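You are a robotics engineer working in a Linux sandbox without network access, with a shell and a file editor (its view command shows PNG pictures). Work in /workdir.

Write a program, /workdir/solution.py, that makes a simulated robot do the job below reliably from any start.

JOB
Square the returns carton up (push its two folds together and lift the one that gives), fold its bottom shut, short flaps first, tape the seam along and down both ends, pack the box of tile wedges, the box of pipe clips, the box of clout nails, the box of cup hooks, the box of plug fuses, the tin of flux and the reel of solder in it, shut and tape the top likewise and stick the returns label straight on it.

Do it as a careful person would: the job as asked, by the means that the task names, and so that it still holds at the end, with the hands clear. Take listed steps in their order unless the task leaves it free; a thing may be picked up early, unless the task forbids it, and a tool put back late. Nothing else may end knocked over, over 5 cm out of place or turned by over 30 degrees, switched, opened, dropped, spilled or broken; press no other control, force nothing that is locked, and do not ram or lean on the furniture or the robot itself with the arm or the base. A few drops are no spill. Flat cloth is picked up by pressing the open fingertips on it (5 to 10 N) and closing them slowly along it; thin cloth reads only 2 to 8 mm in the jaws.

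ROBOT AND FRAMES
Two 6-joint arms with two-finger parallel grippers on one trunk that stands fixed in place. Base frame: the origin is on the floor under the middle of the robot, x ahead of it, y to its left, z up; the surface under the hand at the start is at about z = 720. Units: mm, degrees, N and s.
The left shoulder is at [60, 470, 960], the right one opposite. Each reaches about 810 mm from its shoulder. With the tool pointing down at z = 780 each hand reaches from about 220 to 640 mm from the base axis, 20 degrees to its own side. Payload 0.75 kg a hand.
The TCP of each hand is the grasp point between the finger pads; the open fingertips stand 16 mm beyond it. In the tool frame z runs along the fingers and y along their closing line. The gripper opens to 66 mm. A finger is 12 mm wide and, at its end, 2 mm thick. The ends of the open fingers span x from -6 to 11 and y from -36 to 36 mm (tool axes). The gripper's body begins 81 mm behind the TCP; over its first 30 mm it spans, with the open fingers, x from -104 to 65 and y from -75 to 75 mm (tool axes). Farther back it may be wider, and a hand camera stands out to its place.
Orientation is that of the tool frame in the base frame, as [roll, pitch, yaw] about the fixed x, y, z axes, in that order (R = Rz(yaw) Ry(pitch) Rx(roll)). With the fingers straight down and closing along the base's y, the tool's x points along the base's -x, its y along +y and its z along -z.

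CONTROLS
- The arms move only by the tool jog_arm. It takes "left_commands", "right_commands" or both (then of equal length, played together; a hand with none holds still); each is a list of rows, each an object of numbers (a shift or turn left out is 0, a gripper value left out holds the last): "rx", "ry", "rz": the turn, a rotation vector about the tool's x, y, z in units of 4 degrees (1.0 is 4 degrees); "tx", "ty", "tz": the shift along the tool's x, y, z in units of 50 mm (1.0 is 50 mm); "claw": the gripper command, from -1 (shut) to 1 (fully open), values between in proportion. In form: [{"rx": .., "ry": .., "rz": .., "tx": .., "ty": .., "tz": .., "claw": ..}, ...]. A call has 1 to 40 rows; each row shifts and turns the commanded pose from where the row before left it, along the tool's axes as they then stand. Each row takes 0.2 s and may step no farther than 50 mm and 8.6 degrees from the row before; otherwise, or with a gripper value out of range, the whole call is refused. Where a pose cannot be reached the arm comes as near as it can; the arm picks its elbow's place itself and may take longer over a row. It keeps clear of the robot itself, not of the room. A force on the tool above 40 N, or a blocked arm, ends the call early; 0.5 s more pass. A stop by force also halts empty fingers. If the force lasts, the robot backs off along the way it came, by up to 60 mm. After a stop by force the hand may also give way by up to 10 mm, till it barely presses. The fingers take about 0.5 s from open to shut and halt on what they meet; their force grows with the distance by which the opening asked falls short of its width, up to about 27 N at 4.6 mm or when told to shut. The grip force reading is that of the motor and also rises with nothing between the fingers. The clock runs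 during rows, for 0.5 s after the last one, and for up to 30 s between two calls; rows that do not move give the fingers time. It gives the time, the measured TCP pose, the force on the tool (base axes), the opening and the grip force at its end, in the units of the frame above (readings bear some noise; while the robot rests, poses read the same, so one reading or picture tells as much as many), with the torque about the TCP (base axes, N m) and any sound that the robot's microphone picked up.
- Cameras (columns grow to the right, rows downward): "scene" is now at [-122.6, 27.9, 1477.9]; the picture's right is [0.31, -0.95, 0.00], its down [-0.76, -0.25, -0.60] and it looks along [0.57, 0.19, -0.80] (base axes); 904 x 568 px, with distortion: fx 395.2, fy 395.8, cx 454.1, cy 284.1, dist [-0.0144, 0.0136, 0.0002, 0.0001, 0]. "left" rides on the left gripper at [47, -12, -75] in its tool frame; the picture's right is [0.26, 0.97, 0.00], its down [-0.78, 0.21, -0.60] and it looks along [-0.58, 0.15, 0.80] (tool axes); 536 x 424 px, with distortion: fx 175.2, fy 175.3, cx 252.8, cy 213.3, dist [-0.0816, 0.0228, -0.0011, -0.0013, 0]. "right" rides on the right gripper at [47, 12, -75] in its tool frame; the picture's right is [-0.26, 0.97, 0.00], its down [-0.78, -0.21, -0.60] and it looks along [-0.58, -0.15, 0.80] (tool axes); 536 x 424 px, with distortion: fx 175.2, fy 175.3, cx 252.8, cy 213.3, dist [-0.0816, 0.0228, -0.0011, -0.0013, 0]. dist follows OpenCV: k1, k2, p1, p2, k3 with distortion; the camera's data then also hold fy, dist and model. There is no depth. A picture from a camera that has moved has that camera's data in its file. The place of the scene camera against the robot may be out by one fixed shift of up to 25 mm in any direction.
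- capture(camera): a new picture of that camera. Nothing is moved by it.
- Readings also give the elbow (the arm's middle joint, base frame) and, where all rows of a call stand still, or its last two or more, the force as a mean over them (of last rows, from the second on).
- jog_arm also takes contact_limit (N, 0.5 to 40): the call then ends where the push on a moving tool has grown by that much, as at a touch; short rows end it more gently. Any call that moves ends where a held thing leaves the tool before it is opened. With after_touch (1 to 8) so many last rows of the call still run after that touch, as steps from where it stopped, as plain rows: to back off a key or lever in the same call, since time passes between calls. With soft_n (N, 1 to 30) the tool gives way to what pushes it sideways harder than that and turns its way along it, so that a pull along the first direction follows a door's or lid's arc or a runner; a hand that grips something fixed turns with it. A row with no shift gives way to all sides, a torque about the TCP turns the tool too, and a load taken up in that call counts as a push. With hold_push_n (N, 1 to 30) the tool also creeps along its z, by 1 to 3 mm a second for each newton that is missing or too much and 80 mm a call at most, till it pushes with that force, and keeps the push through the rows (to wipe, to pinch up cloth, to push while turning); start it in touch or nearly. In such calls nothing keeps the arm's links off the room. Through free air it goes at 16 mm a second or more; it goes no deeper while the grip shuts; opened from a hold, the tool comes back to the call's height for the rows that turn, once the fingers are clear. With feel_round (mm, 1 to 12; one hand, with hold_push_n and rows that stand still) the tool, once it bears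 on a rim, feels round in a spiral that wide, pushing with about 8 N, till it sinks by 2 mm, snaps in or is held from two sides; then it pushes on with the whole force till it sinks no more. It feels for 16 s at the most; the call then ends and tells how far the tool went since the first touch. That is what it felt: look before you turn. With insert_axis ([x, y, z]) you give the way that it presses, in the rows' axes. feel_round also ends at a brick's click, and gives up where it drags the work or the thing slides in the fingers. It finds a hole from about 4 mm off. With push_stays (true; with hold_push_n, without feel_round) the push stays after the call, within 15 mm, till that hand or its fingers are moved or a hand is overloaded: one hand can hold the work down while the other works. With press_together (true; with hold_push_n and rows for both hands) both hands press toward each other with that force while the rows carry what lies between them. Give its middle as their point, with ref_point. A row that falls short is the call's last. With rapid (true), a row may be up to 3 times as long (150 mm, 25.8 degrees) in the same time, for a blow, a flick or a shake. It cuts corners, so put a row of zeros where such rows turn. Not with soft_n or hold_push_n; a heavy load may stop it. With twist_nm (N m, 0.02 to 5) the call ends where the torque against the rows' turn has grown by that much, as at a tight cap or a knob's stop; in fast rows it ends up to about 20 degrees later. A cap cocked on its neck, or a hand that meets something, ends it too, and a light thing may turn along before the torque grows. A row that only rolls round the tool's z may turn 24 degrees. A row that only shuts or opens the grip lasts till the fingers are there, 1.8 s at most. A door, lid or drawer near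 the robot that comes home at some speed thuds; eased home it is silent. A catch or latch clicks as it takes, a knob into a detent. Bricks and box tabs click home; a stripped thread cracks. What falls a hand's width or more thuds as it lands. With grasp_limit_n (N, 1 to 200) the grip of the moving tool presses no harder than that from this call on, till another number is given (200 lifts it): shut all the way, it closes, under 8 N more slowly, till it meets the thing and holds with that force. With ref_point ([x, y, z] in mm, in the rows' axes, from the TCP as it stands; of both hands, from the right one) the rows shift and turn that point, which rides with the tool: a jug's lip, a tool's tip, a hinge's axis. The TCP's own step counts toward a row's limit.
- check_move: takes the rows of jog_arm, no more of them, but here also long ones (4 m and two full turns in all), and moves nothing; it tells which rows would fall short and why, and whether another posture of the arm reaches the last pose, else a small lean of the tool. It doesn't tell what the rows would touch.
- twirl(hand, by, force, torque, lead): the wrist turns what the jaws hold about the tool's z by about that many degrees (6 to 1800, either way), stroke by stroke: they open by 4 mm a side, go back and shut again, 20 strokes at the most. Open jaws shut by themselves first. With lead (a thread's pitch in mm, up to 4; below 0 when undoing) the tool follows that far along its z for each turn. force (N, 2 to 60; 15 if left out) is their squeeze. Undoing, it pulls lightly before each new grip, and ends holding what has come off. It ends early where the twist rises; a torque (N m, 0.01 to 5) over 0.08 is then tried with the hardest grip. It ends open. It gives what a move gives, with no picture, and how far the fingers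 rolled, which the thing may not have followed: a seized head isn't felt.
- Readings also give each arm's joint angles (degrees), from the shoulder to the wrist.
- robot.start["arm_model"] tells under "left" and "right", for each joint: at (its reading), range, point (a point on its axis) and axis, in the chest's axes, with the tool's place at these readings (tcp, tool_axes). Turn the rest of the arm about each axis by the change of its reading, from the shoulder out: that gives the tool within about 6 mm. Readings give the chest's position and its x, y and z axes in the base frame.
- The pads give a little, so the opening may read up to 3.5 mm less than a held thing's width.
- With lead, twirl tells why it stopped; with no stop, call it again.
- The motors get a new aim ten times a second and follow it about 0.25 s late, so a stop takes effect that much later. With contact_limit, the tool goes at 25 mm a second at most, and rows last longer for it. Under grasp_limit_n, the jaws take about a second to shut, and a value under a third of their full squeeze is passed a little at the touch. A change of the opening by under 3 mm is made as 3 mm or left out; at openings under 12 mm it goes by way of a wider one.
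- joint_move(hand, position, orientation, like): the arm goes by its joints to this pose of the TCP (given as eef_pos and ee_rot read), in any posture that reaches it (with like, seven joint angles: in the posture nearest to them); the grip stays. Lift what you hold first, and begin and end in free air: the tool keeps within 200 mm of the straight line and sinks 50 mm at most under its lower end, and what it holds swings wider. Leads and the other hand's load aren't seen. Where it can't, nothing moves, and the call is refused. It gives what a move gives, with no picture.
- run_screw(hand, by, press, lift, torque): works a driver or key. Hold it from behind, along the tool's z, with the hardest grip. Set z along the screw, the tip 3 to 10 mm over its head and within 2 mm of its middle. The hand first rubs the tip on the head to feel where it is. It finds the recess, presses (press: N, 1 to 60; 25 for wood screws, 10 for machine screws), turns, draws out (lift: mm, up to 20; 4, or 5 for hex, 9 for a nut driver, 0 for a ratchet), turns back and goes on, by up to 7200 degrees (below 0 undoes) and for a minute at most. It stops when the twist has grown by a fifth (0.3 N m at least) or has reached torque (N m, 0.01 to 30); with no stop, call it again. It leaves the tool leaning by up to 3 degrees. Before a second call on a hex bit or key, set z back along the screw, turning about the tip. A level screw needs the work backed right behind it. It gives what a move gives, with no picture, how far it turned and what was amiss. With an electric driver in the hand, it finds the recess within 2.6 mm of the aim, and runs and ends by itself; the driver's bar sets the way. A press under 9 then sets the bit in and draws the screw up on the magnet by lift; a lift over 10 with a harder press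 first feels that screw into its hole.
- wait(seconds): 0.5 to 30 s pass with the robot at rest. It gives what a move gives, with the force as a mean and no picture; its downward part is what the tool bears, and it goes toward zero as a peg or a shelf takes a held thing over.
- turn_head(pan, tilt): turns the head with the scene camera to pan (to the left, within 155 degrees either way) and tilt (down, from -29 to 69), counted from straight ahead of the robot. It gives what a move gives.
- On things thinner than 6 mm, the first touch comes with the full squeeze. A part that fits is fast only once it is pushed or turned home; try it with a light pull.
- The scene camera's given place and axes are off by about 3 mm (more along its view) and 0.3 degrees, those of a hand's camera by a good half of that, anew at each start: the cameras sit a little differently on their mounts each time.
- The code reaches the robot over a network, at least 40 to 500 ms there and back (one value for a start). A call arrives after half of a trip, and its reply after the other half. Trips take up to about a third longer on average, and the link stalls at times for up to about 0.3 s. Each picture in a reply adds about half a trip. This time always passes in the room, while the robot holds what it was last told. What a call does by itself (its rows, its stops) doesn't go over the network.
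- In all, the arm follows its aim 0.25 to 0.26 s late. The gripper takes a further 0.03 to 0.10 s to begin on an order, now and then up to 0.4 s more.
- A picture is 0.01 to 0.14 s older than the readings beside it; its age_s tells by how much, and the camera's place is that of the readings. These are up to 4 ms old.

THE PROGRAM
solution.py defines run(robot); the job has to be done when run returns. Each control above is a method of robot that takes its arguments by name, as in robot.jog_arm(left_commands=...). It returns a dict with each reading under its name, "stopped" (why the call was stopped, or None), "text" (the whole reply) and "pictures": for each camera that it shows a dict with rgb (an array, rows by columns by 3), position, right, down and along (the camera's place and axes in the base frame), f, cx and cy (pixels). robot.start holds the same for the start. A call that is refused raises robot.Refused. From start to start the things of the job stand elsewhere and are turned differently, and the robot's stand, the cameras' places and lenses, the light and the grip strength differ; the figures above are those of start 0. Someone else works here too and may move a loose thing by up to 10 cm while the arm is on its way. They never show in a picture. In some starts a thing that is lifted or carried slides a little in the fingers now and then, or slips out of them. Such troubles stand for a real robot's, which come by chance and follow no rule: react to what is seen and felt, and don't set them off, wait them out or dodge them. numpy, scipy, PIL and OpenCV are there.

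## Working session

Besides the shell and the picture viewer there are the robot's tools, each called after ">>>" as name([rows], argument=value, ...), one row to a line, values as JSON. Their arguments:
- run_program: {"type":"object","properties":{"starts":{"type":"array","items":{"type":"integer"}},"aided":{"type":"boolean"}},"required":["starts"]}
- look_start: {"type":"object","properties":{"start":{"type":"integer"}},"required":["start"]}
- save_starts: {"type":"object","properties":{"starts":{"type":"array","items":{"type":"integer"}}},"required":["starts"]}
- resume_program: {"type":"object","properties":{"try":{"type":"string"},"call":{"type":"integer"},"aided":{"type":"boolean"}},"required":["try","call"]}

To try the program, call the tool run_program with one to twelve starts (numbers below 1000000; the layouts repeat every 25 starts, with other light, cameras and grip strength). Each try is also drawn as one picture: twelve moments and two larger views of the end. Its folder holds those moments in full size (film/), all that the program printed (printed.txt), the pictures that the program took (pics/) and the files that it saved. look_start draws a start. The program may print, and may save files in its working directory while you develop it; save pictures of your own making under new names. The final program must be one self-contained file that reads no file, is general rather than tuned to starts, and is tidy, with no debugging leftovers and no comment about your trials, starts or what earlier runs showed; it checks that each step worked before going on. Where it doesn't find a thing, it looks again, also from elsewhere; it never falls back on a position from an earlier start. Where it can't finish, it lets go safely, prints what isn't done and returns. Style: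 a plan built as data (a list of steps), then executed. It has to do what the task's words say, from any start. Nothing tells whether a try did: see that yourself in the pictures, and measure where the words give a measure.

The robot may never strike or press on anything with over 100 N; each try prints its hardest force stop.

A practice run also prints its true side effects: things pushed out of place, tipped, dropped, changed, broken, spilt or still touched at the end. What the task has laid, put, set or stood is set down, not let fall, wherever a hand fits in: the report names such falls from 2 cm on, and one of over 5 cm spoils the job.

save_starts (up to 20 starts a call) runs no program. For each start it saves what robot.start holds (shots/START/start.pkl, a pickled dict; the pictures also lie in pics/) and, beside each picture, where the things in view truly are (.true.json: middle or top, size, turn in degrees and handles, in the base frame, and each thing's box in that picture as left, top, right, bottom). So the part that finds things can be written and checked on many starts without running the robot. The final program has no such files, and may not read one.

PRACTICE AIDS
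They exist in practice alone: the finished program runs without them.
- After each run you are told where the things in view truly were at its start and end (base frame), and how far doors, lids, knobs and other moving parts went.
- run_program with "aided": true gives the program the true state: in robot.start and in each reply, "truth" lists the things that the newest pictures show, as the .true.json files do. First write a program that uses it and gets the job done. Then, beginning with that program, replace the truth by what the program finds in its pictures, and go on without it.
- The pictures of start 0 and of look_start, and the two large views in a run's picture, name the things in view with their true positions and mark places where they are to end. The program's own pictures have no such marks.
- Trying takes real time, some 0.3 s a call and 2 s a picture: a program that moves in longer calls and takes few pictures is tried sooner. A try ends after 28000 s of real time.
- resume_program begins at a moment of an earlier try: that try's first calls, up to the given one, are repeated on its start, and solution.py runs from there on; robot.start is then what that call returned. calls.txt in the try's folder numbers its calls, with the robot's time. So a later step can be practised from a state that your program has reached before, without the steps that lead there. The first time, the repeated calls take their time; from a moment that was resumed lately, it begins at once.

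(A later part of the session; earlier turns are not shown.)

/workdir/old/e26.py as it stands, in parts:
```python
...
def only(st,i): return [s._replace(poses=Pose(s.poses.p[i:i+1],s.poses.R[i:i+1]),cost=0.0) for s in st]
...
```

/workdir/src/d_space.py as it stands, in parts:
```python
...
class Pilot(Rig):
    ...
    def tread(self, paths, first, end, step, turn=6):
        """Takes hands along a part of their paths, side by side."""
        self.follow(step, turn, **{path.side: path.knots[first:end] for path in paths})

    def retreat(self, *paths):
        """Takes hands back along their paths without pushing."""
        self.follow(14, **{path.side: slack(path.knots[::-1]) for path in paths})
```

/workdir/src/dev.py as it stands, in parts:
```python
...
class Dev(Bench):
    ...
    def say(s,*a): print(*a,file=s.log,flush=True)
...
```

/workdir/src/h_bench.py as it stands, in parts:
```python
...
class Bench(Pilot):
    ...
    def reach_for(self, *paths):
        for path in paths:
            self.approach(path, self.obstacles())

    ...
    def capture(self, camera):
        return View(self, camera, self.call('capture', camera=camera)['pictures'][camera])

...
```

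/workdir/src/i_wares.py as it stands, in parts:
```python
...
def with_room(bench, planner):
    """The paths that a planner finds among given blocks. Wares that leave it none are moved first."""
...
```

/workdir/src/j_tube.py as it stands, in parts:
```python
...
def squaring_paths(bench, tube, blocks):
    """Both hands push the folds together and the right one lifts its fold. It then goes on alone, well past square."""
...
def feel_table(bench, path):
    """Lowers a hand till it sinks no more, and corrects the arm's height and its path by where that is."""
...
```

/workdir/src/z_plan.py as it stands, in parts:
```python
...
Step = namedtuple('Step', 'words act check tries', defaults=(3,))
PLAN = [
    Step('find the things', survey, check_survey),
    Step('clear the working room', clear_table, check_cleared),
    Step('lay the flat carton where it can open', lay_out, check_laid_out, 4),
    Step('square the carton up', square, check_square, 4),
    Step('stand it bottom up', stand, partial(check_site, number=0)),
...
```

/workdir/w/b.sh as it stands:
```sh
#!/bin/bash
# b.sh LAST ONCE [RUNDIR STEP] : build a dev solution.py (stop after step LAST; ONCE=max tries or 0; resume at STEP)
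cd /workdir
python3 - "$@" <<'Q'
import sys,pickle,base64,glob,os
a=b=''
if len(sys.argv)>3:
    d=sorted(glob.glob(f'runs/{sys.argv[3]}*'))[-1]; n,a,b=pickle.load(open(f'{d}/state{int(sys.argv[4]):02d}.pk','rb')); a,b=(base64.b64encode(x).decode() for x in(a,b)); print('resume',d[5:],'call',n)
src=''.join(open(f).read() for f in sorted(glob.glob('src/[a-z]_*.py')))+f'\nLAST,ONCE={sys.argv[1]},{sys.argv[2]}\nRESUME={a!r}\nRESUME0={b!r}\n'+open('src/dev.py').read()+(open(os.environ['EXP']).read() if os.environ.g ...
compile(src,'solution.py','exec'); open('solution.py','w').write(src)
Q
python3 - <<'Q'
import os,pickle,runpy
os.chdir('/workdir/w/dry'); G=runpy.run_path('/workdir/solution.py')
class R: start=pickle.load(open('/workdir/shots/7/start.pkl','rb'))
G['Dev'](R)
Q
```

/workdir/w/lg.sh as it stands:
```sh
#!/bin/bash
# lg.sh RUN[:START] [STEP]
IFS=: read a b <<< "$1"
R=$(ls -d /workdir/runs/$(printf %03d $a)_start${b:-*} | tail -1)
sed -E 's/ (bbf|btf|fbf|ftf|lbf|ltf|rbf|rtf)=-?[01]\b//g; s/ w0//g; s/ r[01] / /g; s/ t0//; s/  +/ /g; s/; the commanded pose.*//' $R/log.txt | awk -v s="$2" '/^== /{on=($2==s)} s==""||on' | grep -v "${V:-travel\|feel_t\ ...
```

View /workdir/w/m.jpg

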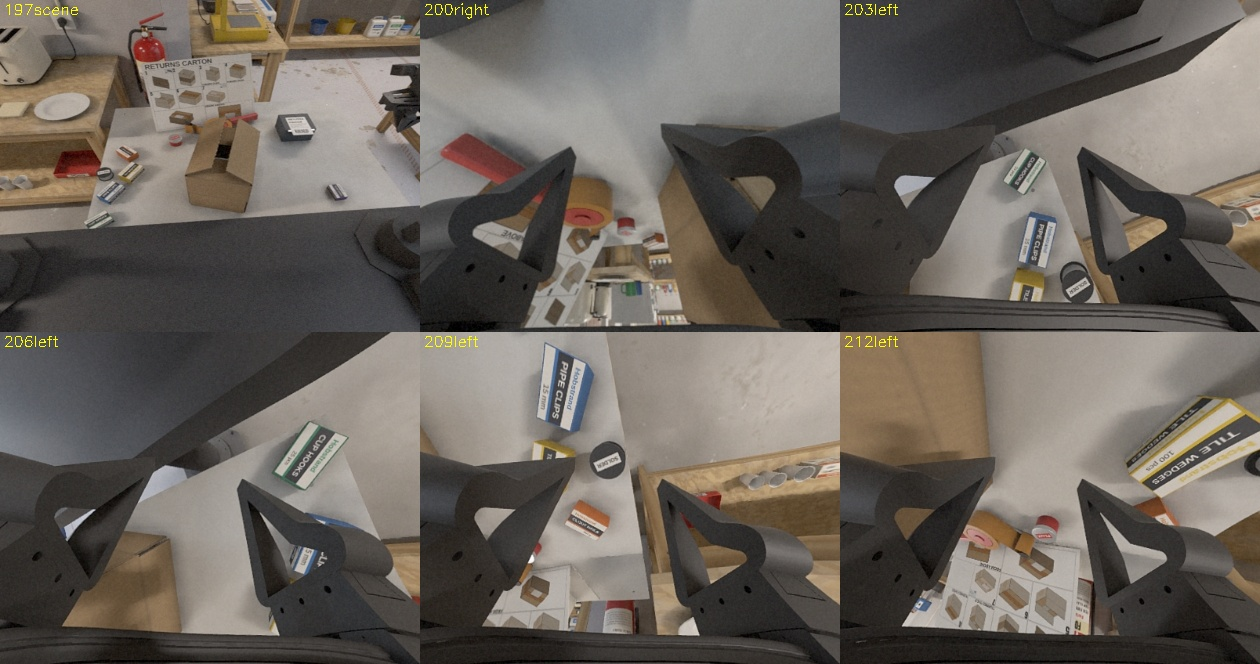

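```bash
cd /workdir
for s in 100 107 119 121; do echo "--- $s"; V='travel\|grip [LR]\|^ \[[0-9]*[slr]\]$\|feel_t' w/lg.sh 85:$s 3 | cut -c1-150 | head -$([ $s = 119 ] && echo 26 || echo 22); done
```

```text
--- 100
== 3 square the carton up n=80 t=263 cpu=78
 [81s] bw=178
 carton 346,-12,-1 -> 346,-12,-1 0 q0.94
85 square L 324,128,739 e 0,1,0 F -1,2,2 R 316,-285,751 e 0,-1,0 F 0,0,2 w66
 felt left [-0.4 0.3 1. ]
 felt right [ 0.4 -0.3 1.1]
92 square L 324,116,735 e 1,-1,0 F -1,24,3 R 321,-273,766 e 5,-7,-2 F 0,-23,-4 w66
 TROUBLE stopped in row 24 (right hand): the arm was blocked (hand on something outside)
93 square L 335,149,737 e 0,0,0 F -2,4,0 R 347,-216,882 e 0,0,0 F 2,0,-1 w66
!! square the carton up: stopped in row 24 (right hand): the arm was blocked (hand on something outside)
95 back_out R 319,-282,809 e 3,4,3 F 1,1,-3 w66
99 back_out L 325,123,800 e 2,-5,4 F 3,-3,-3
 [102s] bw=178
 carton 346,-12,-1 -> 354,-14,0 0 q0.94
105 square L 328,124,738 e -1,0,-1 F 0,2,2 R 329,-288,751 e 0,0,0 F 0,0,2 w66
 felt left [-0.4 0.3 1.5]
 felt right [ 0.4 -0.3 1. ]
112 square L 331,113,735 e 1,-2,0 F -2,24,7 R 333,-278,766 e 4,-8,-3 F 0,-25,-4 w66
113 square L 346,158,746 e 17,34,-17 r5 F -1,21,5 R 354,-140,900 e 29,-33,-4 r4 F -1,-25,14 w66
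114 square L 345,179,748 e -2,-3,1 F 0,0,3
115 square L 330,244,913 e 1,0,0 F 4,0,-1
!! square the carton up: the right hand has lost the fold
--- 107
== 3 square the carton up n=85 t=263 cpu=81
 [86s] C 390,-75,722 y-90 bw=178
 carton 387,-74,0 -> 387,-74,0 0 q0.89
91 square L 361,65,738 e -1,1,-1 F -2,2,3 R 361,-349,751 e -2,-1,0 F 0,-1,2 w66
 felt left [-0.2 -2.5 1.3]
 felt right [0.1 2.5 3.1]
99 square L 363,54,735 e 1,-1,0 F -2,24,9 R 364,-337,767 e 0,-8,-2 F 0,-23,-3 w66
100 square L 372,75,763 e 10,11,0 F -1,10,8 R 369,-186,902 e 11,-19,-2 r2 F -4,-19,14 w66
101 square L 361,185,912 e 0,1,-1 F 3,-2,-1
!! square the carton up: the right hand has lost the fold
103 back_out R 363,-349,804 e -1,0,-2 F 2,-1,-3 w66
106 back_out L 360,64,797 e -1,-1,-1 F 3,-3,-3
 [108s] C 389,27,722 y-91
 carton 387,-74,0 -> 386,31,0 0 q0.92
 hand sees box of tile wedges q0.66 388,174,164 -> 386,180,170 err -4,2,1
112 convey L 384,181,751 e -2,1,-1 F -1,0,2 w66
114 convey L 386,179,844 e 0,-1,2 F 0,0,-3 w48
116 convey L 441,221,750 e -3,-2,-2 F -2,1,3 w48
118 convey L 444,220,843 e -1,-3,1 F 1,0,-2 w58
 [120s] C 389,27,722 y-91
 carton 386,31,0 -> 385,28,0 0 q0.90
124 square L 357,166,739 e -3,0,-1 F -1,2,3 R 356,-247,751 e -3,-2,-1 F -1,-2,2 w66
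--- 119
== 3 square the carton up n=116 t=381 cpu=88
 [117s] C 333,41,722 y-90
 carton 335,40,1 -> 335,40,1 0 q0.93
121 square L 302,179,737 e -4,1,-2 F -2,0,2 R 313,-235,751 e -2,-1,0 F 1,-1,2 w66
 felt left [-0.4 -1.6 -1.6]
 felt right [ 0.5 1.5 -2.5]
130 square L 305,166,735 e -2,-2,0 F -4,24,7 R 315,-222,766 e 0,-6,-2 F 1,-23,-3 w66
131 square L 304,177,763 e -2,-1,-1 F 0,-1,2 R 307,-54,904 e 0,0,-1 F 0,-4,10 w66
132 square L 302,296,913 e -2,-2,0 F 1,-1,-2
133 square R 300,35,854 e -5,-2,-5 F -3,-7,9 w66
135 square R 308,-139,965 e -1,0,0 F 2,3,0 w66
 [138s] C 332,32,722 y-88 lw=93
 carton 332,78,2 -> 334,77,2 78 q0.91
!! square the carton up: the carton is not square
 [139s] C 332,32,722 y-88 lw=93
 carton 334,77,2 -> 334,77,2 77 q0.91
142 square L 301,218,763 e -3,3,-2 F -1,1,1 R 307,-62,903 e -2,0,-1 F 0,0,3 w66
144 square L 300,285,854 e -2,0,1 F 3,-1,-3 R 301,-17,895 e -7,-1,-10 F 0,-4,2 w66
144 square L 300,285,854 e -2,0,1 F 3,-1,-3 R 301,-17,895 e -7,-1,-10 F 0,-4,2 w66
145 square L 298,334,912 e -2,-1,-1 F 0,0,-3
!! square the carton up: the right hand has lost the fold
146 back_out R 308,-65,958 e -2,-1,-2 F 0,0,-3 w66
149 back_out L 302,216,821 e -2,1,1 F 2,-1,-4
 [151s] C 333,32,722 y-88 lw=93
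 carton 334,77,2 -> 335,77,2 77 q0.91
154 square L 300,215,764 e -4,1,-1 F -1,1,3 R 310,-63,904 e 0,0,0 F 0,0,3 w66
--- 121
== 3 square the carton up n=79 t=246 cpu=82
 [80s] C 338,38,722 y-89
 carton 338,33,0 -> 338,34,0 0 q0.93
84 square L 309,174,738 e -3,2,-1 F -2,1,2 R 314,-240,752 e 0,-1,1 F -1,1,1 w66
 felt left [-1.4 1.7 -1.4]
 felt right [ 1.4 -1.6 -3.1]
91 square L 311,162,735 e -1,-1,0 F -3,24,5 R 317,-228,767 e 4,-7,-1 F 1,-23,-2 w66
 TROUBLE stopped in row 22 (right hand): the arm was blocked (hand on something outside)
92 square L 315,190,737 e 0,0,0 F -2,2,2 R 346,-177,879 e 0,0,0 F 1,1,1 w66
!! square the carton up: stopped in row 22 (right hand): the arm was blocked (hand on something outside)
94 back_out R 315,-240,809 e 1,1,2 F 2,1,-3 w66
97 back_out L 314,169,797 e 2,-4,2 F 1,-2,-3
 [100s] C 347,-7,722 y-84 bw=178
 carton 338,34,0 -> 345,-12,5 0 q0.93
!! square the carton up: the right hand finds no room at [ 348. -286. 759.]
 [101s] C 347,-7,722 y-84 bw=178
 carton 345,-12,5 -> 345,-13,5 0 q0.93
!! square the carton up: the right hand finds no room at [ 348. -287. 759.]
 [102s] C 347,-7,722 y-84 bw=178
 carton 345,-13,5 -> 346,-13,5 0 q0.93
!! square the carton up: the right hand finds no room at [ 348. -287. 759.]
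!! FAILED at 3
```

```bash
cd /workdir; cat > x/a.py <<'Q'
def ang(b):
    r=b.robot.capture(camera='scene'); b.n+=1; T={t['name'][15:]:t for t in r['truth']}
    if not any('wall' in n for n in T): r=b.robot.capture(camera='right'); b.n+=1; T={t['name'][15:]:t for t in r['truth']}
    return ' '.join(f"{n[0]}={t['now']:.1f}@{t['centre'][2]:.0f}" for n,t in T.items() if n.endswith('wall'))
def exp(b):
    left,right=paths=with_room(b,lambda blocks: squaring_paths(b,b.carton,blocks))
    b.reach_for(*paths); b.tread(paths,1,3,8)
    for path in paths: feel_table(b,path)
    b.tread(paths,2,6,4)
    for k in range(6,15):
        b.tread(paths,k,k+1,4); b.say('    >>',k,ang(b))
    b.retreat(*[p._replace(knots=p.knots[:8]) for p in paths])
PLAN[3]=Step('exp',exp,lambda b:0)
Q
EXP=x/a.py w/b.sh 3 1 085_start121 3
```

```text
resume 085_start121 call 79
```

>>> resume_program(try="085_start121", call=79, aided=true)

```text
start 121: the program ran to its end; ended at 283 s after 30 calls; force stops 0; side effects: none; picture: runs/086_start121/film.png
truly, at the start (base frame, mm): returns carton middle [307.0, -8.0, 722.0], turned -81.0 degrees; box of tile wedges middle [490.0, 319.0, 738.0], turned 22.0 degrees; returns carton inside top [263.0, -15.0, 808.0], turned -81.0 degrees; box of pipe clips middle [307.0, 271.0, 737.0], turned -166.0 degrees; box of clout nails middle [350.0, 359.0, 736.0], turned -95.0 degrees; box of cup hooks middle [274.0, 368.0, 734.0], turned -71.0 degrees; box of plug fuses middle [610.0, 153.0, 731.0], turned 16.0 degrees; tin of flux middle [597.0, 298.0, 737.0], turned -162.0 degrees; reel of solder middle [485.0, 209.0, 734.0], turned 25.0 degrees; returns label middle [711.0, -259.0, 795.0], turned -77.0 degrees;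 returns carton left wall middle [301.0, 27.0, 729.0], turned to 2.0 degrees (shut 90.0, open 0.0); returns carton back wall middle [334.0, -176.0, 732.0], turned to 178.0 degrees (shut 90.0, open 0.0); returns carton front bottom flap middle [214.0, -23.0, 722.0], turned to 0.0 degrees (shut 90.0, open 0.0); returns carton left bottom flap middle [212.0, 12.0, 729.0], turned to 0.0 degrees (shut 90.0, open 0.0); returns carton back bottom flap middle [242.0, -191.0, 732.0], turned to 0.0 degrees (shut 90.0, open 0.0); returns carton left top flap middle [390.0, 41.0, 729.0], turned to 0.0 degrees (shut 90.0, open 0.0)
truly, at the end (base frame, mm): returns carton middle [341.0, 39.0, 722.0], turned -88.0 degrees; box of tile wedges middle [490.0, 319.0, 738.0], turned 22.0 degrees; returns carton inside top [296.0, 38.0, 808.0], turned -88.0 degrees; box of pipe clips middle [307.0, 271.0, 737.0], turned -166.0 degrees; box of clout nails middle [350.0, 359.0, 736.0], turned -95.0 degrees; box of cup hooks middle [274.0, 368.0, 734.0], turned -71.0 degrees; box of plug fuses middle [610.0, 153.0, 731.0], turned 16.0 degrees; tin of flux middle [597.0, 298.0, 737.0], turned -162.0 degrees; reel of solder middle [411.0, 269.0, 734.0], turned 30.0 degrees; returns label middle [711.0, -259.0, 795.0], turned -77.0 degrees; returns carton right bottom flap middle [258.0, -169.0, 730.0], turned to -0.0 degrees (shut 90.0, open 0.0); returns carton left wall middle [340.0, 75.0, 734.0], turned to 5.8 degrees (shut 90.0, open 0.0); returns carton back wall middle [346.0, -130.0, 743.0], turned to 174.2 degrees (shut 90.0, open 0.0); returns carton left bottom flap middle [250.0, 72.0, 734.0], turned to -0.0 degrees (shut 90.0, open 0.0); returns carton back bottom flap middle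 [253.0, -133.0, 743.0], turned to -0.0 degrees (shut 90.0, open 0.0); returns carton left top flap middle [430.0, 78.0, 734.0], turned to -0.0 degrees (shut 90.0, open 0.0)
truly, parts that move: returns carton left wall turns from 90 (shut) to 0 (open) degrees: 2 at the start, 2 to 39.4 on the way, 5.8 at the end; returns carton back wall turns from 90 (shut) to 0 (open) degrees: 178 at the start, 140.6 to 178 on the way, 174.2 at the end; returns carton front bottom flap turns from 90 (shut) to 0 (open) degrees: 0 at the start, 0 to 0.3 on the way, 0.3 at the end; returns carton left bottom flap turns from 90 (shut) to 0 (open) degrees: 0 at the start, 0 to 0 on the way, -0 at the end; returns carton back bottom flap turns from 90 (shut) to 0 (open) degrees: 0 at the start, 0 to 0 on the way, -0 at the end; returns carton left top flap turns from 90 (shut) to 0 (open) degrees: 0 at the start, 0 to 0 on the way, -0 at the end; returns carton front top flap turns from 90 (shut) to 0 (open) degrees: 0 at the start, 0 to 0 on the way, 0 at the end; returns carton back top flap turns from 90 (shut) to 0 (open) degrees: 0 at the start, 0 to 0 on the way, 0 at the end
done
```

```bash
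cd /workdir; w/lg.sh 86 | cut -c1-130
```

```text
== 3 exp n=79 t=246 cpu=1
83 exp L 310,174,739 e -3,2,-1 F -2,2,3 R 313,-240,752 e -1,0,1 F -1,1,2 w66
 felt left [-1.4 1.7 -1.3]
 felt right [ 1.4 -1.6 -3.2]
90 exp L 310,161,736 e -2,-1,0 F -5,15,4 R 312,-230,749 e -2,1,0 F -2,-14,2 w66
91 exp L 312,161,735 e -1,-1,0 F -3,22,5 R 315,-230,750 e 1,1,0 F -2,-20,1 w66
 >> 6 l=2.0@729 b=178.0@732
93 exp L 312,161,735 e -1,-1,0 F -4,26,7 R 316,-230,753 e 2,-1,-2 F 2,-21,-3 w66
 >> 7 l=2.0@729 b=178.0@734
95 exp L 312,161,735 e -1,-2,0 F -4,24,8 R 319,-229,768 e 5,-8,0 F 1,-23,-3 w66
 >> 8 l=2.0@732 b=178.0@745
97 exp L 313,161,735 e 0,-2,0 F -4,23,12 R 320,-229,769 e 6,-11,-1 F 1,-28,1 w66
 >> 9 l=8.8@739 b=171.2@752
99 exp L 312,161,735 e 0,-2,0 F -5,25,7 R 321,-227,776 e 7,-11,-3 F 1,-26,-1 w66
 >> 10 l=11.2@742 b=168.8@759
101 exp L 313,163,735 e 1,0,0 F -2,19,8 R 326,-220,795 e 13,-9,3 F 5,-22,3 w66
 >> 11 l=18.2@752 b=161.8@779
103 exp L 311,161,736 e -1,-2,0 F 0,13,-3 R 318,-206,812 e 6,0,6 F 0,-15,3 w66
 >> 12 l=28.8@766 b=151.2@808
105 exp L 312,161,737 e -1,-1,0 F -3,15,-1 R 317,-198,825 e 5,2,5 F 2,-12,3 w66
 >> 13 l=34.0@773 b=146.0@821
107 exp L 312,160,736 e -1,-1,0 F -2,12,1 R 315,-189,838 e 3,3,6 F -1,-8,1 w66
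 >> 14 l=39.4@779 b=140.6@834
109 exp L 311,173,795 e -2,1,0 F 2,-2,-3 R 314,-242,807 e -1,-1,0 F 0,1,-3 w66
== end n=109 t=283 cpu=1
!! done
```

```bash
cd /workdir; wc -l src/*.py
```

```text
   208 src/a_geom.py
   253 src/b_motion.py
   198 src/c_sight.py
   269 src/d_space.py
    91 src/dev.py
    58 src/e_carton.py
    88 src/f_looks.py
   195 src/g_eyes.py
   257 src/h_bench.py
   300 src/i_wares.py
   230 src/j_tube.py
   193 src/k_flaps.py
   157 src/l_tape.py
   110 src/m_label.py
    96 src/z_plan.py
  2703 total
```

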